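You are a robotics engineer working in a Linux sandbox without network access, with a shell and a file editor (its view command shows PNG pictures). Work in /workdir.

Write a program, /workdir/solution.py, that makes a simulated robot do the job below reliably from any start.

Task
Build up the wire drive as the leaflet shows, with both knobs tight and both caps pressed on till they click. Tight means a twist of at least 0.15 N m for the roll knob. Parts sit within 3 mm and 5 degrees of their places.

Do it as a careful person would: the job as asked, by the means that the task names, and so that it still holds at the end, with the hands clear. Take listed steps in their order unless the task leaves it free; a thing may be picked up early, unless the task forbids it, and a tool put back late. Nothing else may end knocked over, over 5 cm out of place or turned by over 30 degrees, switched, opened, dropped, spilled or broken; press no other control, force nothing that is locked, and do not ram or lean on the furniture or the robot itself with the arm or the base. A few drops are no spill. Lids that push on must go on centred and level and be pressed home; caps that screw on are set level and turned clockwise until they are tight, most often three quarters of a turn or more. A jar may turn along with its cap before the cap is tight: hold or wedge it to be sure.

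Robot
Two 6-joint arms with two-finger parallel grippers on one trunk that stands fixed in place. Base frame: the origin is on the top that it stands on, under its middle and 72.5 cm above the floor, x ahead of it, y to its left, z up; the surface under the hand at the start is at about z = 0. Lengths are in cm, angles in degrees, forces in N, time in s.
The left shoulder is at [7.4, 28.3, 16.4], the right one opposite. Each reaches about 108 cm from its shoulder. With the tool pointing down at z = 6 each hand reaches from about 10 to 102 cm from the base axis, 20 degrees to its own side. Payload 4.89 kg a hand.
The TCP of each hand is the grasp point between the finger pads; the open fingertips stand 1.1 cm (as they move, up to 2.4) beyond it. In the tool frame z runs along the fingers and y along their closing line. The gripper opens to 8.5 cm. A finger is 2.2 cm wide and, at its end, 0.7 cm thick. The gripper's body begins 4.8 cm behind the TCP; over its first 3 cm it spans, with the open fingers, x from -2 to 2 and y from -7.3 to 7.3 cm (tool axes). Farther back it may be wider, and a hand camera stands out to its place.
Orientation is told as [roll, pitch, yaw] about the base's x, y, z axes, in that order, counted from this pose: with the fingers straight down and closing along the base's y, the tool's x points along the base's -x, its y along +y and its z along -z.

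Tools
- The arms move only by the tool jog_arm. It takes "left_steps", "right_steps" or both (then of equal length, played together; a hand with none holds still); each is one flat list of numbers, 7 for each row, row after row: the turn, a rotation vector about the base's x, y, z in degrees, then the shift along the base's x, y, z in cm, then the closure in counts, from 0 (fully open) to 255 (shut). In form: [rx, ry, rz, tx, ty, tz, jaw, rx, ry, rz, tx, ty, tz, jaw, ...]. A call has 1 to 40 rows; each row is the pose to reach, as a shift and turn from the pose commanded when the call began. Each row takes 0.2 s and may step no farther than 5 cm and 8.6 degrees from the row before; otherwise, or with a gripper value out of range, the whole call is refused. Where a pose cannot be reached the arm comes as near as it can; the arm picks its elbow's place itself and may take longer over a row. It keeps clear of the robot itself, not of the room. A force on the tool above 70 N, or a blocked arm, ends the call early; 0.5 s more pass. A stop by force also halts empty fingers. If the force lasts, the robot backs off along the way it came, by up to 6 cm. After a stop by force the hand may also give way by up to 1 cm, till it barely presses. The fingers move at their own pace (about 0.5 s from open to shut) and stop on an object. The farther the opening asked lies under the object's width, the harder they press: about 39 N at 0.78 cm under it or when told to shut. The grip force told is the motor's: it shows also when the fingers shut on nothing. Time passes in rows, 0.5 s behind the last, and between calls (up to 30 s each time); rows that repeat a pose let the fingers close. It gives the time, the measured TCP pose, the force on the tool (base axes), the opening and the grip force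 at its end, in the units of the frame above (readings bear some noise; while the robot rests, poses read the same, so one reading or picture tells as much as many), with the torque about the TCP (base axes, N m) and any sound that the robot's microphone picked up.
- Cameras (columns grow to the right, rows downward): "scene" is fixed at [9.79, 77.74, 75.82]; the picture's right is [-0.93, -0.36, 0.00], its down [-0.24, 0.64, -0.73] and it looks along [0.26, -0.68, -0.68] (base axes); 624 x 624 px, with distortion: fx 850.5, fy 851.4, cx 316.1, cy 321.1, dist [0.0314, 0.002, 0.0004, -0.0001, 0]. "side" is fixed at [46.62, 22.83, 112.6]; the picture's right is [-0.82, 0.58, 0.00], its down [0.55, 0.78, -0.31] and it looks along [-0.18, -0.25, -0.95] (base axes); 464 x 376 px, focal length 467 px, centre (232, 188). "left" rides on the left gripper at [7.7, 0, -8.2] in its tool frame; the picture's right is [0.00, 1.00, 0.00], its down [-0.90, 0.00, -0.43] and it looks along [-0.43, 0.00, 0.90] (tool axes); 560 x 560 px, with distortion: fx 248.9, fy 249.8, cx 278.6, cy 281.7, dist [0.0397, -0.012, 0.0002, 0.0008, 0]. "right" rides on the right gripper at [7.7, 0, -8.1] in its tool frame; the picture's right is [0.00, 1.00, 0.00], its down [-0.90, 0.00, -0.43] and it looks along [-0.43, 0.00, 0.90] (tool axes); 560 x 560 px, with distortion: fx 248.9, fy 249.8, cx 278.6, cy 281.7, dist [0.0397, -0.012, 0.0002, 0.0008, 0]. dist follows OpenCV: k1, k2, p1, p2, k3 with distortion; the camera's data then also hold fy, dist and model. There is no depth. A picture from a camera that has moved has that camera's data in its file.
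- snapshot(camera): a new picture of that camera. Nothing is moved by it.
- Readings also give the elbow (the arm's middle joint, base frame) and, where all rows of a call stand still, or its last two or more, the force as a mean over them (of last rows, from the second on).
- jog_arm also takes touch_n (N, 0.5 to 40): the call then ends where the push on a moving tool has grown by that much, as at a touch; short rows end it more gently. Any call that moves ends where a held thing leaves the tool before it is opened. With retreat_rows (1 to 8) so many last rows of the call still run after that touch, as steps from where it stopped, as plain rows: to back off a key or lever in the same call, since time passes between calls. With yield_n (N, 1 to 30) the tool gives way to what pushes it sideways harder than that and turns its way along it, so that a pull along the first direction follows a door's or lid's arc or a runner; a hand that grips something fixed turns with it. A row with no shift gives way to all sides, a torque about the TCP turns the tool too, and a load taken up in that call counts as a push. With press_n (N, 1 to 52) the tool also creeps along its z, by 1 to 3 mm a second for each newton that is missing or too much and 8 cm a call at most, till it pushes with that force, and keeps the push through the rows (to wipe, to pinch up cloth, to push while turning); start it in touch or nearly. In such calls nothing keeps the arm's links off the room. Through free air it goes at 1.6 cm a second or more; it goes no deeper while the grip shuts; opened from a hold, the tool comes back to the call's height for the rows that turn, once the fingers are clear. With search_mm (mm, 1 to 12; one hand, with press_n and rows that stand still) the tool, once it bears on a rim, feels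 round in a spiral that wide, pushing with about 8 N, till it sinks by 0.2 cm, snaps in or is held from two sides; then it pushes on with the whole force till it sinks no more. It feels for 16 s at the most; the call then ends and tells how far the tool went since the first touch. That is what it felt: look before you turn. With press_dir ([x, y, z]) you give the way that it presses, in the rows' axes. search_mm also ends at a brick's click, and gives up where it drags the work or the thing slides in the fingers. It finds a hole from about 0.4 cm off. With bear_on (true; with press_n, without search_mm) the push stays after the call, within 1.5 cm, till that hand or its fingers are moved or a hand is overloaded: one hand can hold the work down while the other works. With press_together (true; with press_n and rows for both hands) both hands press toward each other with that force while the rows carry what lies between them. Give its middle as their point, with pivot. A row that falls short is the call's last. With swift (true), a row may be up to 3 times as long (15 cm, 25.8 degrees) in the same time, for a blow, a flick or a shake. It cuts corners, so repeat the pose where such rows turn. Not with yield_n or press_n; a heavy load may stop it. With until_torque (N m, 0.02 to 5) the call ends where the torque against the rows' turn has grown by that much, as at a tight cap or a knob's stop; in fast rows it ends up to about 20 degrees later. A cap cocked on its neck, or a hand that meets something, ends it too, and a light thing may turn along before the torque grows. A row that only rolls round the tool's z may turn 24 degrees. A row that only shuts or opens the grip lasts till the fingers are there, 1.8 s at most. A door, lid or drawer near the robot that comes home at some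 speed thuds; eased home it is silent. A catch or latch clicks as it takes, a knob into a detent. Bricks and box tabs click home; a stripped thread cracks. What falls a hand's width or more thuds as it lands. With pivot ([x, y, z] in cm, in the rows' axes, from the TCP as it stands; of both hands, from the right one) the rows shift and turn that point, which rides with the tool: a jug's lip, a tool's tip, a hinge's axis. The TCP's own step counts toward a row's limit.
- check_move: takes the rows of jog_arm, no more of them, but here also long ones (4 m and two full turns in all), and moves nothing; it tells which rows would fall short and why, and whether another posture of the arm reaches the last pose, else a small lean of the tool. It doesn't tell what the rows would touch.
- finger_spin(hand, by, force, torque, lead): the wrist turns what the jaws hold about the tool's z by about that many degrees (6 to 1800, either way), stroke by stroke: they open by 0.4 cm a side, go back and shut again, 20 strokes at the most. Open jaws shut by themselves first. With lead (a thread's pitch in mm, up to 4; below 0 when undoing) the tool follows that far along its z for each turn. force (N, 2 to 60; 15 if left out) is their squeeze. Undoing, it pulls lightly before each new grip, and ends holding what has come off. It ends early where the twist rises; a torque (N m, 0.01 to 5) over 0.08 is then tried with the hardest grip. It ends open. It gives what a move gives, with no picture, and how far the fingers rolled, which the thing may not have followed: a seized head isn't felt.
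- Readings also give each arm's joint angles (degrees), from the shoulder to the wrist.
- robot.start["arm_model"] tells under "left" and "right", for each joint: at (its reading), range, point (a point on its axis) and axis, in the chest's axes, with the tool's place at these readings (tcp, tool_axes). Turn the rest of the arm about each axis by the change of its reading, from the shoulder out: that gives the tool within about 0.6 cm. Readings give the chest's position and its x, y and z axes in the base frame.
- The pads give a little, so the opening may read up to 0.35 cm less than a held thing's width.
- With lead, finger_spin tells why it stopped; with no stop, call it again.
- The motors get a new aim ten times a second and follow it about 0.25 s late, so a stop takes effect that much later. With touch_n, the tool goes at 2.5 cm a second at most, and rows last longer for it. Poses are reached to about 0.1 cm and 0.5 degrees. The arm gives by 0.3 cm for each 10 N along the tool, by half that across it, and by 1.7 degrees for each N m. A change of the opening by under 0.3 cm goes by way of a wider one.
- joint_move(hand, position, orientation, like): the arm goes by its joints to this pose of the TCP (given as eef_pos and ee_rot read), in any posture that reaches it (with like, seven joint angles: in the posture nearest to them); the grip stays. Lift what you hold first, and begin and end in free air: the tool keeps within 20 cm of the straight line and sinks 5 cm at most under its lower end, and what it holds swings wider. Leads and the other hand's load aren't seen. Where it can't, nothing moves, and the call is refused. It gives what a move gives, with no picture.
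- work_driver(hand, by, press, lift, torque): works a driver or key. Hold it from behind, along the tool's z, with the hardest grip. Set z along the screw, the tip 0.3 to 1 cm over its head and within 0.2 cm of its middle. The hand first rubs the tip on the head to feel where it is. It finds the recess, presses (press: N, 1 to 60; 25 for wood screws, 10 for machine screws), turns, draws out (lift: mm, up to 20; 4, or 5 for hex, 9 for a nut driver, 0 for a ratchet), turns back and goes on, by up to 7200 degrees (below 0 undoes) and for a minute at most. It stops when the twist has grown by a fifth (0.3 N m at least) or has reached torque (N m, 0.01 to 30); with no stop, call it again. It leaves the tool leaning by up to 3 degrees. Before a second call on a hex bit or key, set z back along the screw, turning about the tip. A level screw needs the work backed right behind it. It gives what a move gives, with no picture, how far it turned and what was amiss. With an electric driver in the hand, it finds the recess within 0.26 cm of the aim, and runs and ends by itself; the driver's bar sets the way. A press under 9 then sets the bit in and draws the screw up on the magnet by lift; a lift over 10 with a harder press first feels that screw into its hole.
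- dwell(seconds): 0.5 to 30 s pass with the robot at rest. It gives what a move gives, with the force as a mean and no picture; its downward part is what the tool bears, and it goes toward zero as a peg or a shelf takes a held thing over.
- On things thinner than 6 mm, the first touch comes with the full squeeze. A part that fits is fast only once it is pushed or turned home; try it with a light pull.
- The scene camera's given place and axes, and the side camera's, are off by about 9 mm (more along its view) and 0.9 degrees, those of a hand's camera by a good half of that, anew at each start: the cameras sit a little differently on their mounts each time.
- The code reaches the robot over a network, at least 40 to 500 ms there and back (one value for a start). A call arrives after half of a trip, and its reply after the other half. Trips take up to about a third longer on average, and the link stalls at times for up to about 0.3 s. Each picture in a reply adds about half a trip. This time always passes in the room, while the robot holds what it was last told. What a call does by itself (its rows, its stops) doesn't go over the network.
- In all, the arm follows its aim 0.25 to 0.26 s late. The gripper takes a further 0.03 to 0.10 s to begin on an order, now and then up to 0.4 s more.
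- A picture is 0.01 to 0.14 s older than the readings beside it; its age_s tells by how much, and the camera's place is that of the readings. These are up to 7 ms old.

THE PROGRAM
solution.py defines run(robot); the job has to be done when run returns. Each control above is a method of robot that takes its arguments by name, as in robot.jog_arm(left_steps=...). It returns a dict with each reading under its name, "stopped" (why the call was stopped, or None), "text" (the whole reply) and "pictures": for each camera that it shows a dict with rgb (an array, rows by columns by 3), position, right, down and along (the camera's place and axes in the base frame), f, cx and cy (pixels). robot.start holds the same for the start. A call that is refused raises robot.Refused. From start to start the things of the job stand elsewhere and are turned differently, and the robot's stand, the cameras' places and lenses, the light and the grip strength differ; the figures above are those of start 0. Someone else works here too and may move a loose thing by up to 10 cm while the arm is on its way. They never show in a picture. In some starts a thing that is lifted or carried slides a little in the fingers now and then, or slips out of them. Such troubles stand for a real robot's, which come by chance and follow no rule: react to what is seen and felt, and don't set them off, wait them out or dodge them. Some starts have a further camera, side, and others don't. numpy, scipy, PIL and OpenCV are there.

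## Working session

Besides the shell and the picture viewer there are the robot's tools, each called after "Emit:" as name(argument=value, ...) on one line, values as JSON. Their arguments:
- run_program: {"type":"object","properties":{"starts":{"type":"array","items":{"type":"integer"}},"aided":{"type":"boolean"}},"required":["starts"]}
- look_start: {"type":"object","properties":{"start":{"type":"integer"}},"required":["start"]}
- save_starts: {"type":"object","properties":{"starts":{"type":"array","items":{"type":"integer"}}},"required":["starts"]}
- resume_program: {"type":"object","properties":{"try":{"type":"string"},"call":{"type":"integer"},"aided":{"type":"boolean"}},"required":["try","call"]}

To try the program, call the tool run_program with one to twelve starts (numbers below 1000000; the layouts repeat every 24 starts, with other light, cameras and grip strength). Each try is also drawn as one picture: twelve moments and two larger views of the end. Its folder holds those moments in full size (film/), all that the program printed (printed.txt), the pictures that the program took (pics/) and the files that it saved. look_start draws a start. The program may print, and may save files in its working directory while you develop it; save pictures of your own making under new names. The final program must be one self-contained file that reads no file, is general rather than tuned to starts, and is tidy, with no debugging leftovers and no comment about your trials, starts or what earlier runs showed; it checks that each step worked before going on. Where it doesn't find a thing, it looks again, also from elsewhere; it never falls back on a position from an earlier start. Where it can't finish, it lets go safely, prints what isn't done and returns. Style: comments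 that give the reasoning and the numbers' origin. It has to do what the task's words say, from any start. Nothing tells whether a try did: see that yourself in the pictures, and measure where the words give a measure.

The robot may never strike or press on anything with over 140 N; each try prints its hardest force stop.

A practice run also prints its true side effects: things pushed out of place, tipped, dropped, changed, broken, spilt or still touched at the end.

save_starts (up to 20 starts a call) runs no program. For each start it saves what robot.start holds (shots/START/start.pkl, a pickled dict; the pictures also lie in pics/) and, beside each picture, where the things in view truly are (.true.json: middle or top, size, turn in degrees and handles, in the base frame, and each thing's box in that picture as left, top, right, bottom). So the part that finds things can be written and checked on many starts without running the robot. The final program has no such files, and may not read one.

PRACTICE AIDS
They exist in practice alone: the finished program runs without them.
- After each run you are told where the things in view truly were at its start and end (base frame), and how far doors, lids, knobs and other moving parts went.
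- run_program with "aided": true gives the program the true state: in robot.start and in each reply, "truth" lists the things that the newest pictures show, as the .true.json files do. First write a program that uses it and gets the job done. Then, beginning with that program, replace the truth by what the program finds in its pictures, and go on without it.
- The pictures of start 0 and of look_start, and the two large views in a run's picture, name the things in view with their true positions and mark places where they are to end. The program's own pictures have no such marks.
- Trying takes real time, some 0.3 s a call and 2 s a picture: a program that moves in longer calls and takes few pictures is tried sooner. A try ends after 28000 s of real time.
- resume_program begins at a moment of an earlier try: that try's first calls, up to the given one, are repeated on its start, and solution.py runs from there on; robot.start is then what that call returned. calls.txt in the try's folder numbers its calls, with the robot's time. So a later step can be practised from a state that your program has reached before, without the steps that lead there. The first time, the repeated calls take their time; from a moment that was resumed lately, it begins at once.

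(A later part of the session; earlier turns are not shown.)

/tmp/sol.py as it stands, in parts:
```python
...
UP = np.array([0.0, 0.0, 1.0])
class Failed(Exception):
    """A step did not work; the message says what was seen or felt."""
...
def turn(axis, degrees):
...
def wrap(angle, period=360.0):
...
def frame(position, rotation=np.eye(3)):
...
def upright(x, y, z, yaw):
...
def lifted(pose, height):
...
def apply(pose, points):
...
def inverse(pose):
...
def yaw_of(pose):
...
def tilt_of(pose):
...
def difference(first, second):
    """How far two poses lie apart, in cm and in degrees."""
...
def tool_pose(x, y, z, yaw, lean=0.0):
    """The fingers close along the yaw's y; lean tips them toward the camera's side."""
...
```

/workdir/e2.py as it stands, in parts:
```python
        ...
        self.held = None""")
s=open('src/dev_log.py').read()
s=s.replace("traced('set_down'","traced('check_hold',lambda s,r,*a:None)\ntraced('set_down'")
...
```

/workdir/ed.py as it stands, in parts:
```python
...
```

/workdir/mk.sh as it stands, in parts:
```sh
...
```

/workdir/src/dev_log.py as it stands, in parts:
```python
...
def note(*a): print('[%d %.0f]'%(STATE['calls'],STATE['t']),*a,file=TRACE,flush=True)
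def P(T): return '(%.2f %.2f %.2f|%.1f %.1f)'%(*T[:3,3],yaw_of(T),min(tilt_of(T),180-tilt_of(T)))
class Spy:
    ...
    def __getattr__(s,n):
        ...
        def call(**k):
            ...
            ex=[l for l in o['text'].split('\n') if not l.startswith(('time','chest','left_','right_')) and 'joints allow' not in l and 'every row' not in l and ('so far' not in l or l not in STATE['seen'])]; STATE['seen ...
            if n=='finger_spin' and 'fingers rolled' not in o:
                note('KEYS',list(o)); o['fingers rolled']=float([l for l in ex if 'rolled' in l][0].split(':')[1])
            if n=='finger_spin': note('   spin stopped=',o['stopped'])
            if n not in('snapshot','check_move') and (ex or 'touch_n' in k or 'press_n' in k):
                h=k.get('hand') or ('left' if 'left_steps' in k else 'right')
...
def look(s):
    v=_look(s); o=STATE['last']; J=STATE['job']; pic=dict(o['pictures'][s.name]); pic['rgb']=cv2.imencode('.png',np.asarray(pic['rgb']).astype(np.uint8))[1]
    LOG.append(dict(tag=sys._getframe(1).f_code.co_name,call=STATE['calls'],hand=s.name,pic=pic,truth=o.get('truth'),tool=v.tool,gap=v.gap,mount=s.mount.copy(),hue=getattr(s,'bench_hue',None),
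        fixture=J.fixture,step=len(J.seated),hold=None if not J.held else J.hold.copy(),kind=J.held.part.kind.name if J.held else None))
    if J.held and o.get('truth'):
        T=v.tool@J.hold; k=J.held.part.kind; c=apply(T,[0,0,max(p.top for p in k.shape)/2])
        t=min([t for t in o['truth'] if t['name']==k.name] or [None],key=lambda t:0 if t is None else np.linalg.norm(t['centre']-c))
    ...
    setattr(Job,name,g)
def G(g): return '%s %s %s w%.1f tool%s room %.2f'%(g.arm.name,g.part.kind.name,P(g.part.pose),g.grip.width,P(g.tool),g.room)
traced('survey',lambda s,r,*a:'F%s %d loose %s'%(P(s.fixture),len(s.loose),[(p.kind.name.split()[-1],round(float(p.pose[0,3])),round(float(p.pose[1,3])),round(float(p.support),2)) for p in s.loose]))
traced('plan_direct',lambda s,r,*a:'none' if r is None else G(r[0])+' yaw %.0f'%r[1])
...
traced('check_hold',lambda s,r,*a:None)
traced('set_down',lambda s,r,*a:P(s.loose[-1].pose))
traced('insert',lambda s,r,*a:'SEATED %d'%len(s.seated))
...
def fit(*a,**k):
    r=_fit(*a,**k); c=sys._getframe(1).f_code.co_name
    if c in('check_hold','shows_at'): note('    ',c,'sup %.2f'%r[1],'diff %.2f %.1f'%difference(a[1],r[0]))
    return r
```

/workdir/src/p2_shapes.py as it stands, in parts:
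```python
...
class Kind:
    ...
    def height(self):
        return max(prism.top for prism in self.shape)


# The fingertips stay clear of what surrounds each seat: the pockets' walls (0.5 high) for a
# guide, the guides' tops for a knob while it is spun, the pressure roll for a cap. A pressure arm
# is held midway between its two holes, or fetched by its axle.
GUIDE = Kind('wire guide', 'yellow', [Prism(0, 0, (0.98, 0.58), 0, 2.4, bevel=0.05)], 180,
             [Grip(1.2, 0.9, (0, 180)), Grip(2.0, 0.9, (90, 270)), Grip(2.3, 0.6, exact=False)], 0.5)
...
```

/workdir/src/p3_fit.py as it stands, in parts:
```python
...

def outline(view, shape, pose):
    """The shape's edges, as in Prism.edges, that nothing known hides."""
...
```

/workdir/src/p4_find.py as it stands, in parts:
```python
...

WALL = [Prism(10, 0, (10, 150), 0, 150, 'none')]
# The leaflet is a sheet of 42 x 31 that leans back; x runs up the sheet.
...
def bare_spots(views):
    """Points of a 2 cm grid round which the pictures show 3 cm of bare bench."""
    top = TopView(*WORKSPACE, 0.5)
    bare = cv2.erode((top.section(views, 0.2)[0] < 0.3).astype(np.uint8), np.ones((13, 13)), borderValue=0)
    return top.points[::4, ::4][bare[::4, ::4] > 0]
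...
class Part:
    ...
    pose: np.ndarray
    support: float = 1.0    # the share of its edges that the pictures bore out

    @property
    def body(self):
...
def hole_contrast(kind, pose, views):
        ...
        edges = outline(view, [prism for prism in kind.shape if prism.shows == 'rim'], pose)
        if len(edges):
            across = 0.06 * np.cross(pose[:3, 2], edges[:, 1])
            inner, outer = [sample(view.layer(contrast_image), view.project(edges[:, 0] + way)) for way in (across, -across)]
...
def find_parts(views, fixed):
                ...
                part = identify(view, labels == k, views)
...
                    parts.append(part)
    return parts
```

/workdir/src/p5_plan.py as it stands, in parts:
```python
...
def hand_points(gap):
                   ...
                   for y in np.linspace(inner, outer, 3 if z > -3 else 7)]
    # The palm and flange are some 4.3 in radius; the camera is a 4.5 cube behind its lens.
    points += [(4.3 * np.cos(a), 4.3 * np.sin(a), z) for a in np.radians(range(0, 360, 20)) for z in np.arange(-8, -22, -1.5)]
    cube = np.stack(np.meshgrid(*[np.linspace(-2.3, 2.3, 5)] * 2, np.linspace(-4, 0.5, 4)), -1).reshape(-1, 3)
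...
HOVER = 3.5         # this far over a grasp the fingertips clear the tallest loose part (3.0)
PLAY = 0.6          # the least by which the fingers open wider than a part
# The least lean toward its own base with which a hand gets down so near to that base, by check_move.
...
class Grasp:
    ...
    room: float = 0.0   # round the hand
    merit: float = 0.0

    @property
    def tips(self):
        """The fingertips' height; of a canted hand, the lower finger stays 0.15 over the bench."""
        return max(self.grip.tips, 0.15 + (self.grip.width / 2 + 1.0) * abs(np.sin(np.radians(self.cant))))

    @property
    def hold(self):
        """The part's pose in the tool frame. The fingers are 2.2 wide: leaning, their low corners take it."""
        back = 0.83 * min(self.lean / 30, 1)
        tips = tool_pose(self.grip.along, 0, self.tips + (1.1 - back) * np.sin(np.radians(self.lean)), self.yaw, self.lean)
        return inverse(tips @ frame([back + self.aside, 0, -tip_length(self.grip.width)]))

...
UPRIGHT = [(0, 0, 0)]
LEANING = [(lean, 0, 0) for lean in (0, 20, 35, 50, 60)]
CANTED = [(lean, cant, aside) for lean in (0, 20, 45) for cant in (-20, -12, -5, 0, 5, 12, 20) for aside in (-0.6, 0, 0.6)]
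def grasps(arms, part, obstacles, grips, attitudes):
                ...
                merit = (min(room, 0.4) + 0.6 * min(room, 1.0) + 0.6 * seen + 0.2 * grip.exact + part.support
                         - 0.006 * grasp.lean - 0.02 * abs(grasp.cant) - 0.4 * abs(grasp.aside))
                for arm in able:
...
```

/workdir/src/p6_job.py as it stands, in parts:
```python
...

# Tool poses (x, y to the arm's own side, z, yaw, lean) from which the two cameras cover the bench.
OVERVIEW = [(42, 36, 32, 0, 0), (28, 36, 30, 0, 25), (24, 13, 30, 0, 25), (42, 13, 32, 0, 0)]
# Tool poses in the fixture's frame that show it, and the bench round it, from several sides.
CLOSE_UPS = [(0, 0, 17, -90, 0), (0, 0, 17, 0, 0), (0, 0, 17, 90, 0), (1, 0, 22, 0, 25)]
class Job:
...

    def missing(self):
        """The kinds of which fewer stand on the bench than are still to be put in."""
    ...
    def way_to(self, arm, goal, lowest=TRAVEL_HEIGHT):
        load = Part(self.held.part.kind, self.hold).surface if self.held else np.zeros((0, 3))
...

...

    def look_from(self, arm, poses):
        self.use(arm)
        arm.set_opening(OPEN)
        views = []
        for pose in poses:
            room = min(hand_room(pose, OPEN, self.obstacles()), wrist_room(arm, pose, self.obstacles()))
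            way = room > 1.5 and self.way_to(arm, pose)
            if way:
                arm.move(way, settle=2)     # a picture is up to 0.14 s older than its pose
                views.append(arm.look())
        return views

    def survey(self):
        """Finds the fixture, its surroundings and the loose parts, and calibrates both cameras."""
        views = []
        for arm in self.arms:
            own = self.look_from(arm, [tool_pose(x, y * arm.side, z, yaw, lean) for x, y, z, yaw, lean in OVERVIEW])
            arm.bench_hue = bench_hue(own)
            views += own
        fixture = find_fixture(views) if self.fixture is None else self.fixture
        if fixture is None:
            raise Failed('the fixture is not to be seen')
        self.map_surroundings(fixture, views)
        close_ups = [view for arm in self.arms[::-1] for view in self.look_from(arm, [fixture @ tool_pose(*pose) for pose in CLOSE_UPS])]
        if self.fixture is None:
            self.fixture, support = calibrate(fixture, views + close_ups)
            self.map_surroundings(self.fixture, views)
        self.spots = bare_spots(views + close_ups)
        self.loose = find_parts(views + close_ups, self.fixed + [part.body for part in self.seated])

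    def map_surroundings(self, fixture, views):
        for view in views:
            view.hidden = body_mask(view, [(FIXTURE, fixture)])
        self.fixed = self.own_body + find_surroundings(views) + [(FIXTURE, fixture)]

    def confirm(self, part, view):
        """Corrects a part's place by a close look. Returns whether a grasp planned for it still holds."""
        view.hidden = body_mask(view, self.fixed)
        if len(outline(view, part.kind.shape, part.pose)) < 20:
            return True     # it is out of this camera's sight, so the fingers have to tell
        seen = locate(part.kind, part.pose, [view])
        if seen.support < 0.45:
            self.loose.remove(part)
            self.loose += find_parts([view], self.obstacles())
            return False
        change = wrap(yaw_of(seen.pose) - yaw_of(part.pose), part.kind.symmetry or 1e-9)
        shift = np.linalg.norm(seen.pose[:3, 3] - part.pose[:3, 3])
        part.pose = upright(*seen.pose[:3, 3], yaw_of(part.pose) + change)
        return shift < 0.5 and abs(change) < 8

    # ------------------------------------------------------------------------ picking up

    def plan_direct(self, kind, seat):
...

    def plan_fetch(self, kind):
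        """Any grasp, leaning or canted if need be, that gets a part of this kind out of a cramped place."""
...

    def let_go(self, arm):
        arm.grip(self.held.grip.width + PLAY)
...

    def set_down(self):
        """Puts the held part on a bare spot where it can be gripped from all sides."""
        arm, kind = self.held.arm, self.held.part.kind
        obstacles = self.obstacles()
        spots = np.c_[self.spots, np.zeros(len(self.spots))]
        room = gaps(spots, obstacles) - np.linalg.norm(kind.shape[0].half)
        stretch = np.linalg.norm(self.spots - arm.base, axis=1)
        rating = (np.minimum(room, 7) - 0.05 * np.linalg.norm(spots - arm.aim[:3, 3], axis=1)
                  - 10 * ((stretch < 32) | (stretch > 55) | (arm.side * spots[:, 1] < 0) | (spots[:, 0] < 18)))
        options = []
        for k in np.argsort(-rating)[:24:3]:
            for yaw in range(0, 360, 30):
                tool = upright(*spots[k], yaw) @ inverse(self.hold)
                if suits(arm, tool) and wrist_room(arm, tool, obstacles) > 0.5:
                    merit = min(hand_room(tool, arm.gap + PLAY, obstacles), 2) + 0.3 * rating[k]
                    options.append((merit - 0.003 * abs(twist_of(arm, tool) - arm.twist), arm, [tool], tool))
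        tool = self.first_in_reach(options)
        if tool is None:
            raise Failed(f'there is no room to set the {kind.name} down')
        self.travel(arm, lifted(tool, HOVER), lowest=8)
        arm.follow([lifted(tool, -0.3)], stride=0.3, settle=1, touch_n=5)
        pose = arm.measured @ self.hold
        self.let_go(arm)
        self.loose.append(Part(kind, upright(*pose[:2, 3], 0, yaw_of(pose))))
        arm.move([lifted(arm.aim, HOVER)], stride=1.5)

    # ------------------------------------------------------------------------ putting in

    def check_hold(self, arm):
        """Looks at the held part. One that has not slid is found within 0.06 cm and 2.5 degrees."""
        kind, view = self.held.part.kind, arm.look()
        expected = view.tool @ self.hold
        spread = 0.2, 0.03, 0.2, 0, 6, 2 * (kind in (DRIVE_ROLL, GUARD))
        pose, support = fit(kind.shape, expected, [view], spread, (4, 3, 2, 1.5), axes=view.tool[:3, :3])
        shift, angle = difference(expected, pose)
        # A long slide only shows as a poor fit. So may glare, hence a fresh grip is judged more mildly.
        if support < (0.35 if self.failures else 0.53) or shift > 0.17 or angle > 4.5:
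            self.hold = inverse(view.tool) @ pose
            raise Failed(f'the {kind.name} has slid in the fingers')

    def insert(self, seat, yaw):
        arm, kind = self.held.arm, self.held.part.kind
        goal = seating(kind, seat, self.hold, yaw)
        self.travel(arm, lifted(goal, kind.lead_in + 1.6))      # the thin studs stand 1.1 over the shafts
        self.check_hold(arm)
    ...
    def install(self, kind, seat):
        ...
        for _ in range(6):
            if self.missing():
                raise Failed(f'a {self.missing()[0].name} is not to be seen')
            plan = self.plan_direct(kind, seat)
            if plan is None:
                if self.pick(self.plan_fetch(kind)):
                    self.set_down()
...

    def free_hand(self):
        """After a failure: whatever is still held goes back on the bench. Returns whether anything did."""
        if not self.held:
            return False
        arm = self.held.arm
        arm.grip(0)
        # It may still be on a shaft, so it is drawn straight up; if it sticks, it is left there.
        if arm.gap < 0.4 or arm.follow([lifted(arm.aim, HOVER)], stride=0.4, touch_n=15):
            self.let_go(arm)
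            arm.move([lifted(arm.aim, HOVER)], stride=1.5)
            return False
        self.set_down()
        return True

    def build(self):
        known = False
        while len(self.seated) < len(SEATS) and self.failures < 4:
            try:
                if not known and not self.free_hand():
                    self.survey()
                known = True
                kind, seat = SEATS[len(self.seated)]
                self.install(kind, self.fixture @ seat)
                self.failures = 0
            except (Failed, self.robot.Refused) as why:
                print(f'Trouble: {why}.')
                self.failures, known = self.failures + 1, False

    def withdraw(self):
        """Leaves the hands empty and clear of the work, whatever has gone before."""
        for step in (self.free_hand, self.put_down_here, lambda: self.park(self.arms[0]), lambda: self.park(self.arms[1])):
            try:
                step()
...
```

View /workdir/v/a.png

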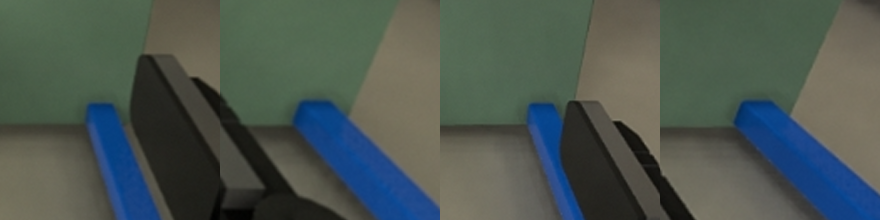

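```bash
cd /workdir && git -C /workdir status >/dev/null 2>&1; mv src/p6_job.py src/p7_job.py && cat > src/p6_stray.py <<'EOF'


# ---------------------------------------------------------------------------- parts that have fallen

def odd_spots(kind, views, z):
    """Places at this level where the kind's colour shows outside the views' hidden masks; the likeliest first."""
    top = TopView(*WORKSPACE, 0.4)
    filled, colours = top.section(views, z)
    score = cv2.blur(filled * colours[..., COLOURS.index(kind.colour)], (int(kind.radius / 0.4),) * 2)
    while score.max() > 0.3:
        spot = top.points[np.unravel_index(score.argmax(), score.shape)]
        score[np.linalg.norm(top.points - spot, axis=2) < max(kind.radius, 4)] = 0
        yield np.r_[spot, z]


def attitudes_of(kind, step=22.5):
    """Rotations some `step` degrees apart, without those in which the outline repeats."""
    for tilt in np.arange(0, 181 if kind.symmetry == 360 else 91, step):
        for bearing in np.linspace(0, 360, max(round(360 / step * np.sin(np.radians(tilt))), 1), endpoint=False):
            for spin in np.arange(0, kind.symmetry or 1, step):
                yield turn('z', bearing) @ turn('y', tilt) @ turn('z', spin)


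def edge_maps(view, colour, slack):
    """Eight images, one under the other, of where an edge runs in each direction within `slack` pixels."""
    image = view.layer(contrast_image) if colour == 'grey' else 30 * view.layer(colour_layers) * (np.array(COLOURS) == colour)
    down, right = np.gradient(cv2.GaussianBlur(image, (0, 0), 1.0), axis=(0, 1))
    slopes = [np.linalg.norm(right * np.cos(a) + down * np.sin(a), axis=2) for a in np.radians(np.arange(0, 180, 22.5))]
    free, window = view.layer(finger_mask) + view.hidden == 0, np.ones((2 * int(slack) + 1,) * 2, np.uint8)
    return np.vstack([cv2.dilate(np.clip((slopes[k - 4] - 2 * slopes[k]) / 3, 0, 1) * free, window) for k in range(8)])


def rough_poses(kind, spot, views):
    """Slides the outline of each attitude through a grid round the spot; lists the poses, the best first."""
    cell = 0.16 * kind.radius       # about what the rim moves in half a step between attitudes
    steps = np.arange(-1, 1.01, cell / max(3.2, 0.6 * kind.radius)) * max(3.2, 0.6 * kind.radius)
    grid = np.stack(np.meshgrid(steps, steps, steps[abs(steps) < 0.7 * steps[-1]]), -1).reshape(-1, len(steps), 3)
    starts = [frame(spot, rotation) @ frame(-kind.shape[0].top / 2 * UP) for rotation in attitudes_of(kind)]
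    hits, counts = np.zeros((len(starts), *grid.shape[:2]), np.float32), np.ones(len(starts))
    window = np.stack(np.meshgrid(*[np.arange(-24, 25)] * 2), -1)
    for view in views:
        stride = cell * view.focal[0] / np.linalg.norm(view.eye - spot)
        maps = edge_maps(view, kind.colour, 0.8 * stride)
        shifts = (view.project(spot + grid) - view.project(spot)) / stride + 24
        for k, pose in enumerate(starts):
            edges = shape_edges(kind.shape, pose, view.eye)
            edges = (edges if kind.colour == 'grey' else edges[edges[:, 2].any(1)])[::2]
            pixels = view.project(edges[:, 0])
            run = view.project(edges[:, 0] + 0.01 * edges[:, 1]) - pixels
            pixels[:, 1] += view.size * (np.round(np.arctan2(run[:, 1], run[:, 0]) * 8 / np.pi) % 8)
            response = sample(maps, pixels[:, None] + stride * window.reshape(-1, 2), cv2.INTER_NEAREST).sum(0)
            hits[k] += sample(response.reshape(window.shape[:2]), shifts)
            counts[k] += len(edges)
    hits = hits.reshape(len(starts), -1) / counts[:, None]
    return [frame(grid.reshape(-1, 3)[hits[k].argmax()]) @ starts[k] for k in np.argsort(-hits.max(1))]


def fit_fallen(kind, pose, views):
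    """Fits a part with all six freedoms. An outline that is mostly hidden counts for less."""
    slack = 0.25 * kind.radius
    pixels, spread = slack * views[0].focal[0] / np.linalg.norm(views[0].eye - pose[:3, 3]), (slack,) * 3 + (15,) * 3
    if kind.colour != 'grey':
        pose, _ = fit(kind.shape[:1], pose, views, spread, np.geomspace(pixels + 4, 4, 3), [kind.colour])
    pose, support = fit(kind.shape, pose, views, spread, (5, 4, 3, 2, 1.5))
    shown = sum(len(outline(view, kind.shape, pose)) for view in views)
    whole = sum(len(shape_edges(kind.shape, pose, view.eye)) for view in views)
    return Part(kind, pose, support * min(shown / whole / 0.5, 1))


# The holes that tell a guide's or a cap's ends apart: the mouth, the way that it faces, and how far
# beside it (along y) the surface is whole.
MOUTHS = {GUIDE: [((0.98 * side, 0, 1.4), (side, 0, 0), 0.4) for side in (1, -1)], CAP: [((0, 0, 0), (0, 0, -1), 0.62)]}


def right_end_up(part, views):
    """Of a pose and the same end for end: the one whose holes lie where it is dark, or else the more upright."""
    def merit(pose):
        darkness, weights = 0.0, 0.3
        for (mouth, outward, beside), view in product(MOUTHS.get(part.kind, []), views):
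            points = apply(pose, np.add(mouth, [(0, 0, 0), (0, beside, 0), (0, -beside, 0)]))
            sight = view.eye - points[0]
            weight = max(pose[:3, :3] @ outward @ sight / np.linalg.norm(sight) - 0.3, 0)
            light = sample(view.rgb, view.project(points)).sum(1) + 1
            darkness, weights = darkness + weight * (1 - light[0] / light[1:].min()), weights + weight
        return darkness / weights + 0.04 * pose[2, 2]

    if part.kind.symmetry == 360:
        return part
    return replace(part, pose=max(part.pose, part.pose @ frame(part.kind.height * UP, turn('x', 180)), key=merit))


def search(kind, spot, views):
    """The best match for a part that lies within some 3 cm of the spot, in any attitude."""
    views = [view for view in views if sample(1 - view.layer(finger_mask), view.project([spot]))[0] > 0]
    if not views:
        return Part(kind, frame(spot), 0.0)
    parts = [fit_fallen(kind, pose, views) for pose in rough_poses(kind, spot, views)[:8]]
    return right_end_up(max(parts, key=lambda part: part.support), views)


def stand_ins(part):
    """Upright parts that stand in for a fallen one in planning: one for each way to close on it level.

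    Closing across the part's own z lets a change of the hand's lean set it upright.
    """
    for prism in [prism for prism in part.kind.shape if prism.shows != 'rim']:
        points = apply(part.pose, prism.surface())
        middle, floor = points.mean(0), max(part.surface[:, 2].min(), 0)
        for spin in range(0, 180, 5 if prism.round else 90):
            across = part.pose[:3, :3] @ turn('z', spin)[:, 1]
            pose = upright(*middle[:2], 0, np.degrees(np.arctan2(-across[0], across[1])))
            width = np.ptp(points @ pose[:3, 1])
            if abs(across[2]) < (0.1 if prism.round else 0.72) and width < OPEN - 1.2:
                # The fingertips reach past its middle, so that they hold a curved side too.
                heights = {max(middle[2] - depth, floor + 0.2) for depth in (0.1, 0.5, 0.9)}
                grips = [Grip(width, tips, (0, 180), exact=False) for tips in heights]
                shape = [Prism(0, 0, width / 2, floor, points[:, 2].max())]
                yield Part(replace(part.kind, shape=shape, grips=grips), pose, fallen=part)


def upright_lean(hold):
    """The lean of the hand at which a part, held so, would stand upright."""
    return np.degrees(np.arctan2(hold[0, 2], -hold[2, 2]))


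def rescue_merit(grasp):
    """A grasp of a fallen part must miss the rest of it. A deep one is better, and one that can right it."""
    part, tool = grasp.part.fallen, grasp.tool
    if distance_to(*part.body, apply(tool, hand_points(round(grasp.grip.width + PLAY, 1)))).min() < 0.05:
        return None
    lean = upright_lean(inverse(tool) @ part.pose)
    return grasp.merit - 0.02 * abs(lean - np.clip(lean, *LEAN_RANGE)) - 0.8 * (grasp.grip.tips - part.surface[:, 2].min())
EOF
cat > /tmp/e.py <<'EOF'
from ed import *
sub('p2','''        return max(prism.top for prism in self.shape)
''','''        return max(prism.top for prism in self.shape)

    @property
    def radius(self):
        """Of a ball round its body."""
        return np.hypot(np.linalg.norm(self.shape[0].half), self.shape[0].top / 2)
''')
block('p3','def outline(view','    if len(edges):\n        pixels','''def shape_edges(shape, pose, eye):
    """The edges of a shape that show from this eye, as in Prism.edges but in the base frame."""
    eye, found = apply(inverse(pose), eye), []
    for prism in shape:
        if prism.shows != 'none':
            edges = prism.edges(eye)
            others = [other for other in shape if other is not prism and other.shows != 'rim']
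            found.append(edges[~screened(edges[:, 0], eye, others)] if others and len(edges) else edges)
    edges = np.concatenate(found) @ pose[:3, :3].T
    edges[:, 0] += pose[:3, 3]
    return edges


def outline(view, shape, pose):
    """The shape's edges that lie in the picture and that nothing known hides."""
    edges = shape_edges(shape, pose, view.eye)
''')
sub('p4',"WALL = [Prism(10, 0, (10, 150), 0, 150, 'none')]","# The wall, and the strip before it on which the bench's blue uprights stand.\nWALL = [Prism(10, 0, (10, 150), 0, 150, 'none'), Prism(0, 0, (4.5, 150), 0, 0.5, 'none')]")
sub('p4',"round which the pictures show 3 cm of bare bench","round which the pictures show 4 cm of bare bench")
sub('p4',"np.ones((13, 13))","np.ones((17, 17))")
sub('p4','''    support: float = 1.0    # the share of its edges that the pictures bore out
''','''    support: float = 1.0    # the share of its edges that the pictures bore out
    fallen: 'Part' = None   # the fallen part for which it only stands in
''')
sub('p4','''                if part and part.support > 0.3 and gap_between(part.pose[None, :3, 3], fixed + [p.body for p in parts]) > 0.5:
                    parts.append(part)''','''                if part and part.support > 0.55 and colour_share(part, views) > 0.5:
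                    if gap_between(part.pose[None, :3, 3], fixed + [other.body for other in parts]) > 0.5:
                        parts.append(part)''')
sub('p5',"# The palm and flange are some 4.3 in radius","# The palm and flange are some 4.6 in radius")
sub('p5',"(4.3 * np.cos(a), 4.3 * np.sin(a), z) for a in np.radians(range(0, 360, 20))","(4.6 * np.cos(a), 4.6 * np.sin(a), z) for a in np.radians(range(0, 360, 12))")
sub('p5','''        back = 0.83 * min(self.lean / 30, 1)
        tips = tool_pose(self.grip.along, 0, self.tips + (1.1 - back) * np.sin(np.radians(self.lean)), self.yaw, self.lean)
''','''        back = 0.83 * np.clip(self.lean / 30, -1, 1)
        rise = (1.1 - abs(back)) * abs(np.sin(np.radians(self.lean)))
        tips = tool_pose(self.grip.along, 0, self.tips + rise, self.yaw, self.lean)
''')
sub('p5','LEANING = [(lean, 0, 0) for lean in (0, 20, 35, 50, 60)]','LEANING = [(lean, 0, 0) for lean in (-25, 0, 20, 35, 50, 60)]')
sub('p5','PLAY = 0.6 ','LEAN_RANGE = -30, 60    # beyond these leans the camera or the palm would touch the bench\nPLAY = 0.6 ')
sub('p5','- 0.006 * grasp.lean','- 0.006 * abs(grasp.lean)')

sub('p7','''    def look_from(self, arm, poses):
        self.use(arm)
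        arm.set_opening(OPEN)
        views = []
        for pose in poses:
            room = min(hand_room(pose, OPEN, self.obstacles()), wrist_room(arm, pose, self.obstacles()))
            way = room > 1.5 and self.way_to(arm, pose)
            if way:
                arm.move(way, settle=2)     # a picture is up to 0.14 s older than its pose
                views.append(arm.look())
        return views
''','''    def look_from(self, arm, poses):
        """Yields a view from each of these poses that the arm can safely get to."""
        self.use(arm)
        arm.set_opening(OPEN)
        for pose in poses:
            room = min(hand_room(pose, OPEN, self.obstacles()), wrist_room(arm, pose, self.obstacles()))
            way = room > 1.5 and self.way_to(arm, pose)
            if way:
                arm.move(way, settle=2)     # a picture is up to 0.14 s older than its pose
                yield arm.look()
''')
block('p7','    def survey(self)','    def map_surroundings','''    def survey(self):
        """Finds the fixture, its surroundings and the loose parts, and calibrates both cameras."""
        swivel, views = (0, 0, 35, -35)[self.failures % 4], []      # after failures, it looks from elsewhere
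        for arm in self.arms:
            own = list(self.look_from(arm, [tool_pose(x, y * arm.side, z, swivel, lean) for x, y, z, lean in OVERVIEW]))
            arm.bench_hue = bench_hue(own)
            views += own
        fixture = find_fixture(views) if self.fixture is None else self.fixture
        if fixture is None:
            raise Failed('the fixture is not to be seen')
        self.map_surroundings(fixture, views)
        poses = [fixture @ tool_pose(x, y, z, yaw + swivel, lean) for x, y, z, yaw, lean in CLOSE_UPS]
        close_ups = [view for arm in self.arms[::-1] for view in self.look_from(arm, poses)]
        if self.fixture is None:
            fixture, support = calibrate(fixture, views + close_ups)
            if support < 0.5:       # a good fit has about 0.75
                raise Failed('the fixture does not fit its pictures')
            self.fixture = fixture
            self.map_surroundings(fixture, views)
        views += close_ups
        for view in views:
            view.hidden = 0.0
        self.spots = bare_spots(views)
        earlier, self.loose = self.loose, find_parts(views, self.fixed + [part.body for part in self.seated])
        if self.failures:
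            self.loose = [part for part in self.loose if self.trusts(part, earlier)]
        for kind in self.missing():
            self.recover(self.hunt(kind, views, close_ups))

    def trusts(self, part, earlier):
        """From afar a fallen part can pass for a standing one, so newcomers like the last one handled are in doubt."""
        known = any(other.kind is part.kind and np.linalg.norm((other.pose - part.pose)[:3, 3]) < 0.7 for other in earlier)
        unlike = part.kind.colour != SEATS[len(self.seated)][0].colour
        return known or unlike or part.support > 0.7 and part.kind not in MOUTHS

''')
sub('p7','''# Tool poses (x, y to the arm's own side, z, yaw, lean) from which the two cameras cover the bench.
OVERVIEW = [(42, 36, 32, 0, 0), (28, 36, 30, 0, 25), (24, 13, 30, 0, 25), (42, 13, 32, 0, 0)]
# Tool poses in the fixture's frame that''','''# Tool poses (x, y to the arm's own side, z, lean) from which the two cameras cover the bench.
OVERVIEW = [(42, 36, 32, 0), (28, 36, 30, 25), (24, 13, 30, 25), (42, 13, 32, 0)]
# Tool poses (x, y, z, yaw, lean) in the fixture's frame that''')
sub('p7','''            self.loose += find_parts([view], self.obstacles())
            return False
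''','''            self.loose += find_parts([view], self.obstacles())
            if part.kind in self.missing():
                raise Failed(f'a {part.kind.name} is not where it was')
            return False
''')
sub('p7','''    # ------------------------------------------------------------------------ picking up
''','''    # ------------------------------------------------------------------------ getting a lost part back

    def hide_known(self, kind, views, fixture=FIXTURE):
        """Masks what could be taken for this kind: parts of its colour, and the others' axles and handles."""
        parts = [(part.kind.shape[part.kind.colour != kind.colour:], part.pose) for part in self.loose + self.seated]
        for view in views:
            view.hidden = body_mask(view, self.fixed[:-1] + [(fixture, self.fixture)] + parts)

    def inspect(self, kind, spot):
        """Looks at a spot on the bench from all sides, as slantwise as may be, and searches there."""
        views = []
        for arm in sorted(self.arms, key=lambda arm: np.linalg.norm(arm.base - spot[:2])):
            for twist in range(-144, 145, 72) if len(views) < 3 else ():
                yaw = arm_heading(arm, tool_pose(*spot, 0)) + twist
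                poses = [tool_pose(*spot, yaw, lean) @ frame([2.5, 0, -kind.radius - distance])
                         for lean in (-10, 20, 50) for distance in (6, 12)]
                poses = [pose for pose in poses if suits(arm, pose) and in_sight(pose, spot + UP, self.obstacles())]
                views += islice(self.look_from(arm, poses), 1)
        self.hide_known(kind, views)
        return search(kind, spot, views)

    def hunt(self, kind, views, close_ups):
        """The best match for a missing part, on the bench or else on the fixture's plate."""
        self.hide_known(kind, views)
        found = [Part(kind, np.eye(4), 0.0)]
        for spot in list(islice(odd_spots(kind, views, 0.6), 4)):
            found.append(self.inspect(kind, spot))
            if found[-1].support > 0.6:
                return found[-1]
        self.hide_known(kind, close_ups, [prism for prism in FIXTURE if prism.foot >= PLATE_TOP and kind.colour == 'grey'])
        found += [search(kind, spot, close_ups) for spot in odd_spots(kind, close_ups, PLATE_TOP + 1.4)
                  if gap_between(spot[None], self.fixed[-1:]) < 2]
        return max(found, key=lambda part: part.support)

    def recover(self, part):
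        """Makes a part that was found stand on the bench. One upside down takes two quarter turns."""
        kind, (next_kind, seat) = part.kind, SEATS[len(self.seated)]
        seat = self.fixture @ seat
        for _ in range(5):
            if part.support < 0.4:
                return
            turned = wrap(yaw_of(part.pose) - yaw_of(seat), kind.symmetry or 1e-9)
            shift, angle = difference(seat @ upright(0, 0, 0, yaw_of(part.pose) - yaw_of(seat) - turned), part.pose)
            if kind is next_kind and kind not in (KNOB, CAP) and shift < 0.3 and angle < 5:
                return self.seated.append(Part(kind, seat))
            if tilt_of(part.pose) < 8 and abs(part.pose[2, 3]) < 0.25:
                return self.loose.append(Part(kind, upright(*part.pose[:2, 3], 0, yaw_of(part.pose)), part.support))
            self.pick(self.plan_fetch(list(stand_ins(part)), kind))
            part = self.inspect(kind, self.set_down())

    # ------------------------------------------------------------------------ picking up
''')
block('p7','    def plan_fetch','    def let_go','''    def plan_fetch(self, parts, kind):
        """Any grasp, leaning or canted if need be, that gets one of these parts out of a cramped place."""
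        for attitudes, room in ((LEANING, 0.35), (LEANING + CANTED, 0)):
            options = [(rescue_merit(grasp) if part.fallen else grasp.merit, grasp.arm, [grasp.tool], grasp) for part in parts
                       for grasp in grasps(self.arms, part, self.obstacles(part), part.kind.grips, attitudes) if grasp.room > room]
            grasp = self.first_in_reach(option for option in options if option[0] is not None)
            if grasp:
                return grasp
        raise Failed(f'no {kind.name} is to be seen within reach')

    def pick(self, grasp):
        """Takes the part up. Returns False if a close look shows that the grasp needs a new plan."""
        arm, grip, part = grasp.arm, grasp.grip, grasp.part
        self.use(arm)
        arm.set_opening(min(grip.width + np.clip(2 * grasp.room, PLAY, 1.4), OPEN))
        self.travel(arm, grasp.hover)
        if not part.fallen and not self.confirm(part, arm.look()):
            return False
        self.loose = [other for other in self.loose if other is not part]
        arm.move([grasp.hover])
        stopped = arm.follow([grasp.tool], stride=0.5, settle=1, touch_n=6)
        if not stopped:
            arm.grip(0)
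        if stopped or not (grip.width - 0.35 if grip.exact else 0.4) < arm.gap < grip.width + 0.25:
            why = stopped or f'they shut to {arm.gap} cm'
            self.spoiled.append((arm, grasp.tool))
            arm.grip(grip.width + PLAY)
            arm.move([grasp.hover], stride=1.5)
            raise Failed(f'the fingers did not get hold of the {part.kind.name}: {why}')
        self.held, self.hold = grasp, inverse(arm.measured) @ grasp.canted
        # The fingers have drawn the part to their middle, and squared it if it has flat sides.
        if len(grip.yaws) == 2:
            self.hold[:3, :3] = grasp.hold[:3, :3]
        self.hold[1, 3] = grasp.hold[1, 3]
        way = self.way_up(arm)
        if part.fallen:
            self.held, self.hold = replace(grasp, part=part.fallen), self.hold @ inverse(part.pose) @ part.fallen.pose
        arm.move(way, stride=1.5, touch_n=20)
        return True

    def way_up(self, arm):
        """Straight up, unless the part lies on the bench under something: then it is first drawn out sideways."""
        obstacles = self.obstacles()
        load = Part(self.held.part.kind, self.hold).surface
        start = lifted(arm.aim, 0.2)
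        if arm.aim[2, 3] < PLATE_TOP and gap_between(apply(start, load), obstacles) < 0.3:
            points = np.vstack([hand_points(round(arm.gap, 1)), load])
            start = max((frame(turn('z', way) @ [1.2, 0, 0]) @ start for way in range(0, 360, 15)),
                        key=lambda pose: gap_between(apply(pose, points), obstacles))
        return [lifted(arm.aim, 0.2), start, frame(self.held.canted[:3, 2] * HOVER) @ start]

''')
block('p7','    def set_down','    # ------------------------------------------------------------------------ putting in','''    def set_down(self):
        """Puts the held part, as upright as the hand can lean, on a bare spot. Returns the spot."""
        arm, part = self.held.arm, self.held.part
        obstacles, load = self.obstacles(), Part(part.kind, self.hold).surface
        spots = np.c_[self.spots, np.zeros(len(self.spots))]
        room = gaps(spots, obstacles) - part.kind.radius
        stretch = np.linalg.norm(self.spots - arm.base, axis=1)
        rating = (np.minimum(room, 7) - 0.05 * np.linalg.norm(spots - arm.aim[:3, 3], axis=1)
                  - 10 * ((stretch < 32) | (stretch > 55) | (arm.side * spots[:, 1] < 0) | (spots[:, 0] < 18)))
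        options = []
        for k, yaw in product(np.argsort(-rating)[:24:3], range(0, 360, 30)):
            tool = tool_pose(0, 0, 0, yaw, np.clip(upright_lean(self.hold), *LEAN_RANGE))
            points = apply(tool, load)
            tool = frame(spots[k] - [*points[:, :2].mean(0), points[:, 2].min()]) @ tool
            # The wrist keeps off the uprights at the wall, too.
            if suits(arm, tool) and wrist_room(arm, tool, obstacles) > 4.5 and gap_between(apply(tool, load), obstacles) > 0.5:
                merit = min(hand_room(tool, arm.gap + PLAY, obstacles), 2) + 0.3 * rating[k]
                options.append((merit - 0.003 * abs(twist_of(arm, tool) - arm.twist), arm, [tool], tool))
        tool = self.first_in_reach(options)
        if tool is None:
            raise Failed(f'there is no room to set the {part.kind.name} down')
        self.travel(arm, lifted(tool, HOVER), lowest=8)
        arm.follow([lifted(tool, -0.5)], stride=0.3, settle=1, touch_n=5)
        pose, spot = arm.measured @ self.hold, apply(arm.measured, load).mean(0)
        if tilt_of(part.pose) == 0:     # how a fallen part comes to rest remains to be seen
            self.loose.append(Part(part.kind, upright(*pose[:2, 3], 0, yaw_of(pose))))
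        self.let_go(arm)
        arm.move([lifted(arm.aim, HOVER)], stride=1.5)
        return np.r_[spot[:2], 1.0]

''')
sub('p7','''            if self.missing():
                raise Failed(f'a {self.missing()[0].name} is not to be seen')
''','')
sub('p7','self.pick(self.plan_fetch(kind))','self.pick(self.plan_fetch([part for part in self.loose if part.kind is kind], kind))')
block('p7','    def build(self)','    def withdraw','''    def build(self):
        known = False
        while len(self.seated) < len(SEATS) and self.failures < 8:
            try:
                if known:
                    kind, seat = SEATS[len(self.seated)]
                    self.install(kind, self.fixture @ seat)
                    self.failures, self.spoiled = 0, []
                else:
                    self.free_hand()
                    if self.fixture is None or self.missing():
                        self.survey()
                    known = True
            except (Failed, self.robot.Refused) as why:
                print(f'Trouble: {why}.')
                self.failures, known = self.failures + 1, False

''')
block('p7','    def free_hand','    def build','''    def free_hand(self):
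        """After a failure: whatever is still held goes back on the bench."""
        if self.held:
            arm = self.held.arm
            arm.grip(0)
            # It may still be on a shaft, so it is drawn straight up; if it sticks, it is left there.
            if arm.gap < 0.4 or arm.follow([lifted(arm.aim, HOVER)], stride=0.4, touch_n=15):
                self.let_go(arm)
                arm.move([lifted(arm.aim, HOVER)], stride=1.5)
            else:
                self.set_down()

''')
EOF
python3 /tmp/e.py && ./mk.sh && cat > t26.py <<'EOF'
from dl import *
# check_hold statistics with shifted starts
R=[]
for run in sorted(glob.glob('runs/018_*')):
    V,A=loadj(run[5:])
    for v in V:
        if v.tag!='check_hold': continue
        v.arm.mount=v.log['mount']; k=KN[v.log['kind']]; sp=0.2,0.03,0.2,0,6,2*(k in (S.DRIVE_ROLL,S.GUARD))
        def f(d):
            e=v.tool@S.frame(d)@v.log['hold']; p,s=S.fit(k.shape,e,[v],sp,(4,3,2,1.5),axes=v.tool[:3,:3]); return s,S.difference(v.tool@v.log['hold'],p)[0]
        n=f([0,0,0]); alt=[f(d) for d in ([.5,0,0],[-.5,0,0],[1.1,0,0],[-1.1,0,0],[0,0,.5])]
        far=[a[0] for a in alt if a[1]>.2]
        R.append((k.name,n[0],n[1],max(far,default=0)))
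    del V
for k in KN:
    r=np.array([x[1:] for x in R if x[0]==k]); print(k,len(r),'nominal sup min',np.sort(r[:,0])[:4],'shift max %.2f'%r[:,1].max(),'alt-nom max',np.sort(r[:,2]-r[:,0])[-4:],'alt med %.2f'%np.median(r[:,2]))
EOF
python3 t26.py
```

```text
1658 solution.py
wire guide 36 nominal sup min [0.6  0.67 0.68 0.72] shift max 0.12 alt-nom max [-0.07 -0.06  0.09  0.24] alt med 0.60
roll spacer 26 nominal sup min [0.48 0.51 0.53 0.54] shift max 0.09 alt-nom max [-0.14 -0.14 -0.13 -0.1 ] alt med 0.44
pressure arm 27 nominal sup min [0.38 0.38 0.42 0.72] shift max 0.12 alt-nom max [-0.26  0.4   0.45  0.47] alt med 0.45
drive roll 24 nominal sup min [0.58 0.62 0.64 0.65] shift max 0.11 alt-nom max [-0.26 -0.25 -0.23 -0.22] alt med 0.35
pressure roll 24 nominal sup min [0.48 0.5  0.57 0.61] shift max 0.12 alt-nom max [-0.01  0.02  0.04  0.08] alt med 0.31
roll knob 22 nominal sup min [0.56 0.57 0.58 0.6 ] shift max 0.14 alt-nom max [-0.24 -0.23 -0.15 -0.03] alt med 0.34
axle cap 22 nominal sup min [0.85 0.86 0.87 0.87] shift max 0.06 alt-nom max [-0.4  -0.38 -0.37 -0.35] alt med 0.46
drive guard 11 nominal sup min [0.67 0.75 0.75 0.76] shift max 0.09 alt-nom max [-0.05 -0.04 -0.02  0.  ] alt med 0.65
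```

```bash
cd /workdir && cat > /tmp/e.py <<'EOF'
from ed import *
sub('p5','''    merit: float = 0.0

''','''    merit: float = 0.0

    @property
    def kind(self):
        return (self.part.fallen or self.part).kind

''')
block('p7','    def pick(self','    def way_up','''    def pick(self, grasp):
        """Takes the part up. Returns False if a close look shows that the grasp needs a new plan."""
        arm, grip, part = grasp.arm, grasp.grip, grasp.part
        self.use(arm)
        arm.set_opening(grip.width + np.clip(2 * grasp.room, PLAY, 1.4))
        try:
            self.travel(arm, grasp.hover)
            if not part.fallen and not self.confirm(part, arm.look()):
                return False
            self.loose = [other for other in self.loose if other is not part]
            self.close_on(grasp)
        except Failed:
            self.spoiled.append((arm, grasp.tool))
            raise
        self.held, self.hold = grasp, inverse(arm.measured) @ grasp.canted
        # The fingers have drawn the part to their middle, and squared it if it has flat sides.
        if len(grip.yaws) == 2:
            self.hold[:3, :3] = grasp.hold[:3, :3]
        self.hold[1, 3] = grasp.hold[1, 3]
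        if part.fallen:
            self.hold = self.hold @ inverse(part.pose) @ part.fallen.pose
        arm.move(self.way_up(arm), stride=1.5, touch_n=20)
        return True

    def close_on(self, grasp):
        arm, grip = grasp.arm, grasp.grip
        arm.move([grasp.hover])
        stopped = arm.follow([grasp.tool], stride=0.5, settle=1, touch_n=6)
        if not stopped:
            arm.grip(0)
        if stopped or not (grip.width - 0.35 if grip.exact else 0.4) < arm.gap < grip.width + 0.25:
            why = 'they touched something on the way down' if stopped else f'they shut to {arm.gap} cm'
            arm.grip(grip.width + PLAY)
            arm.move([grasp.hover], stride=1.5)
            raise Failed(f'the fingers did not get hold of the {grasp.kind.name}: {why}')

''')
sub('p7','''    def missing(self):''','''    def load(self):
        """Points on the held part, in the tool frame."""
        return Part(self.held.kind, self.hold).surface if self.held else np.zeros((0, 3))

    def missing(self):''')
sub('p7','''        load = Part(self.held.part.kind, self.hold).surface if self.held else np.zeros((0, 3))
        return next(filter(arm.can_follow, islice(clear_ways(arm, goal, self.obstacles(), load, lowest), 10)), None)''','''        return next(filter(arm.can_follow, islice(clear_ways(arm, goal, self.obstacles(), self.load(), lowest), 10)), None)''')
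sub('p7','''        obstacles = self.obstacles()
        load = Part(self.held.part.kind, self.hold).surface
        start = lifted(arm.aim, 0.2)
''','''        obstacles, load, start = self.obstacles(), self.load(), lifted(arm.aim, 0.2)
''')
sub('p7','''        arm, part = self.held.arm, self.held.part
        obstacles, load = self.obstacles(), Part(part.kind, self.hold).surface
''','''        arm, kind, obstacles, load = self.held.arm, self.held.kind, self.obstacles(), self.load()
''')
sub('p7','gaps(spots, obstacles) - part.kind.radius','gaps(spots, obstacles) - kind.radius')
sub('p7','no room to set the {part.kind.name} down','no room to set the {kind.name} down')
sub('p7','''        if tilt_of(part.pose) == 0:     # how a fallen part comes to rest remains to be seen
            self.loose.append(Part(part.kind, ''','''        if not self.held.part.fallen:       # how a fallen part comes to rest remains to be seen
            self.loose.append(Part(kind, ''')
block('p7','    def check_hold','    def insert','''    def check_hold(self, arm):
        """Looks at the held part. One that has not slid is found within 0.14 cm and 3 degrees."""
        kind, view = self.held.kind, arm.look()
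        spread, fits = (0.2, 0.03, 0.2, 0, 6, 2 * (kind in (DRIVE_ROLL, GUARD))), []
        # A long slide is only found from a shifted start; to win, that has to fit clearly better.
        for x, z in [(0, 0), (0.5, 0), (-0.5, 0), (1.1, 0), (-1.1, 0), (0, 0.5)]:
            start = view.tool @ frame([x, 0, z]) @ self.hold
            pose, support = fit(kind.shape, start, [view], spread, (4, 3, 2, 1.5), axes=view.tool[:3, :3])
            fits.append((support - 0.15 * (1 + self.failures) * bool(x or z), inverse(view.tool) @ pose))
        support, hold = max(fits, key=lambda entry: entry[0])
        shift, angle = difference(self.hold, hold)
        if support < 0.3 or shift > 0.2 or angle > 4.5:
            self.hold = hold
            raise Failed(f'the {kind.name} has slid in the fingers')

''')
s=open('src/p7_job.py').read().replace('self.held.part.kind','self.held.kind'); open('src/p7_job.py','w').write(s)
sub('p7','''                    if self.fixture is None or self.missing():
''','''                    if self.failures != 1 or self.missing():    # a first mishap that lost nothing needs no new look
''')
# ---- dev log
s=open('src/dev_log.py').read()
s=s.replace("kind=J.held.part.kind.name","kind=J.held.kind.name").replace("k=J.held.part.kind;","k=J.held.kind;")
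s=s.replace("tag=sys._getframe(1).f_code.co_name,","tag=(lambda f: 'inspect' if f.f_code.co_name=='look_from' and f.f_back.f_code.co_name=='inspect' else f.f_code.co_name)(sys._getframe(1)),")
s=s.replace("traced('set_down',lambda s,r,*a:P(s.loose[-1].pose))","traced('set_down',lambda s,r,*a:str(r.round(1)))\ntraced('inspect',lambda s,r,*a:'%s %s'%(a[1].round(1),TR(r)))\ntraced('hunt',lambda s,r,*a:TR(r))\ntraced('recover',lambda s,r,*a:'ok')")
s=s.replace("            if n=='finger_spin' and 'fingers rolled' not in o:\n                note('KEYS',list(o)); o['fingers rolled']=float([l for l in ex if 'rolled' in l][0].split(':')[1])\n            if n=='finger_spin': note('   spin stopped=',o['stopped'])\n","")
s=s.replace("def G(g):","""def TR(p):
    c=apply(p.pose,[0,0,p.kind.height/2]); ts=[]
    for l in LOG[::-1][:16]:
        ts+=[t for t in l['truth'] or [] if t['name']==p.kind.name and l['call']>STATE.get('rel',0)]
    t=min(ts,key=lambda t:np.linalg.norm(t['centre']-c),default=None)
    return '%s mid%s tilt %.0f sup %.2f | true %s'%(p.kind.name,c.round(1),tilt_of(p.pose),p.support,t and ((t['centre']-c).round(1),t.get('tilt')))
_lg=Job.let_go
def lg(s,arm): STATE['rel']=STATE['calls']; return _lg(s,arm)
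Job.let_go=lg
def G(g):""")
s=s.replace("    if c in('check_hold','shows_at'): note(","    if c=='shows_at' or c=='check_hold' and not sys._getframe(1).f_locals['fits']: note(")
s=s.replace("min(tilt_of(T),180-tilt_of(T)))","min(tilt_of(T),180-tilt_of(T))*(-1 if T[2,2]<0 and T[2,0]<-.1 else 1))")
s=s.replace("[(p.kind.name.split()[-1],round(float(p.pose[0,3])),round(float(p.pose[1,3])),round(float(p.support),2)) for p in s.loose]","[(p.kind.name.split()[-1],round(float(p.pose[0,3])),round(float(p.pose[1,3])),round(float(p.support),2)) for p in s.loose if p.support<.62]")
s=s.replace("fixture=J.fixture,step","loose=[(p.kind.name,p.pose) for p in J.loose],fixture=J.fixture,step")
open('src/dev_log.py','w').write(s)
open('src/dev_drop.py','w').write('''
_insert=Job.insert; DONE=set()
def insert(s,seat,yaw):
    n=len(s.seated); arm=s.held.arm; kind=s.held.kind
    rng=np.random.default_rng([n,int(abs(s.robot.start['left_eef_pos'][0]*1e4+s.robot.start['right_eef_pos'][1]*1e2))])
    if n in DONE or rng.random()>DROP_P(n): return _insert(s,seat,yaw)
    DONE.add(n); mode=rng.choice(['way','plate','tumble'],p=DROP_MODES)
    if mode=='way':
        way=s.way_to(arm,lifted(seating(kind,seat,s.hold,yaw),kind.lead_in+1.6)); poses=[arm.aim]
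        for p in way: poses+=between(poses[-1],p,3.5)
        poses=poses[1:41]; k=int(rng.integers(2,len(poses))); rows=arm.rows(poses[:k+3]); arm.set_opening(arm.gap+1.5)
        for i in range(k,len(rows)//7): rows[7*i+6]=arm.jaw
        arm.read(s.robot.jog_arm(**{arm.name+'_steps':rows})); arm.aim=arm.measured.copy(); arm.grip(arm.gap+1)
    else:
        for _ in range(40):
            if mode=='plate': p=apply(s.fixture,[rng.uniform(-6,6),rng.uniform(-10,10),16.5]); lean=0
            else: p=np.r_[arm.base+turn('z',arm.side*rng.uniform(-25,5))[:2,0]*rng.uniform(33,42),rng.uniform(7,12)]; lean=rng.uniform(45,60)
            g=tool_pose(*p,rng.uniform(-60,60),lean)
            if wrist_room(arm,g,s.obstacles())>2 and hand_room(g,arm.gap+1.5,s.obstacles())>1.5 and s.way_to(arm,g): break
        s.travel(arm,g); arm.grip(arm.gap+1.5)
    s.robot.dwell(seconds=1.5); note('=== DROP',n,kind.name,mode,P(arm.aim)); STATE['rel']=STATE['calls']
    raise Failed('test drop')
Job.insert=insert
DROP_P=lambda n:.45
DROP_MODES=[.25,.4,.35]
''')
EOF
python3 /tmp/e.py && ./mk.sh log drop && timeout 550 python3 t15.py 0 8 2>&1 | tail -5
```

```text
1772 solution.py
Traceback (most recent call last):
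  File "/workdir/t15.py", line 19, in <module>
    g=J.plan_fetch(kind); o.append('FETCH '+(t8.G(g) if g else 'NONE '+kind.name+str([(p.pose[:2,3]-J.fixture[:2,3]).round(1) for p in J.loose if p.kind is kind])))
TypeError: Job.plan_fetch() missing 1 required positional argument: 'kind'
```

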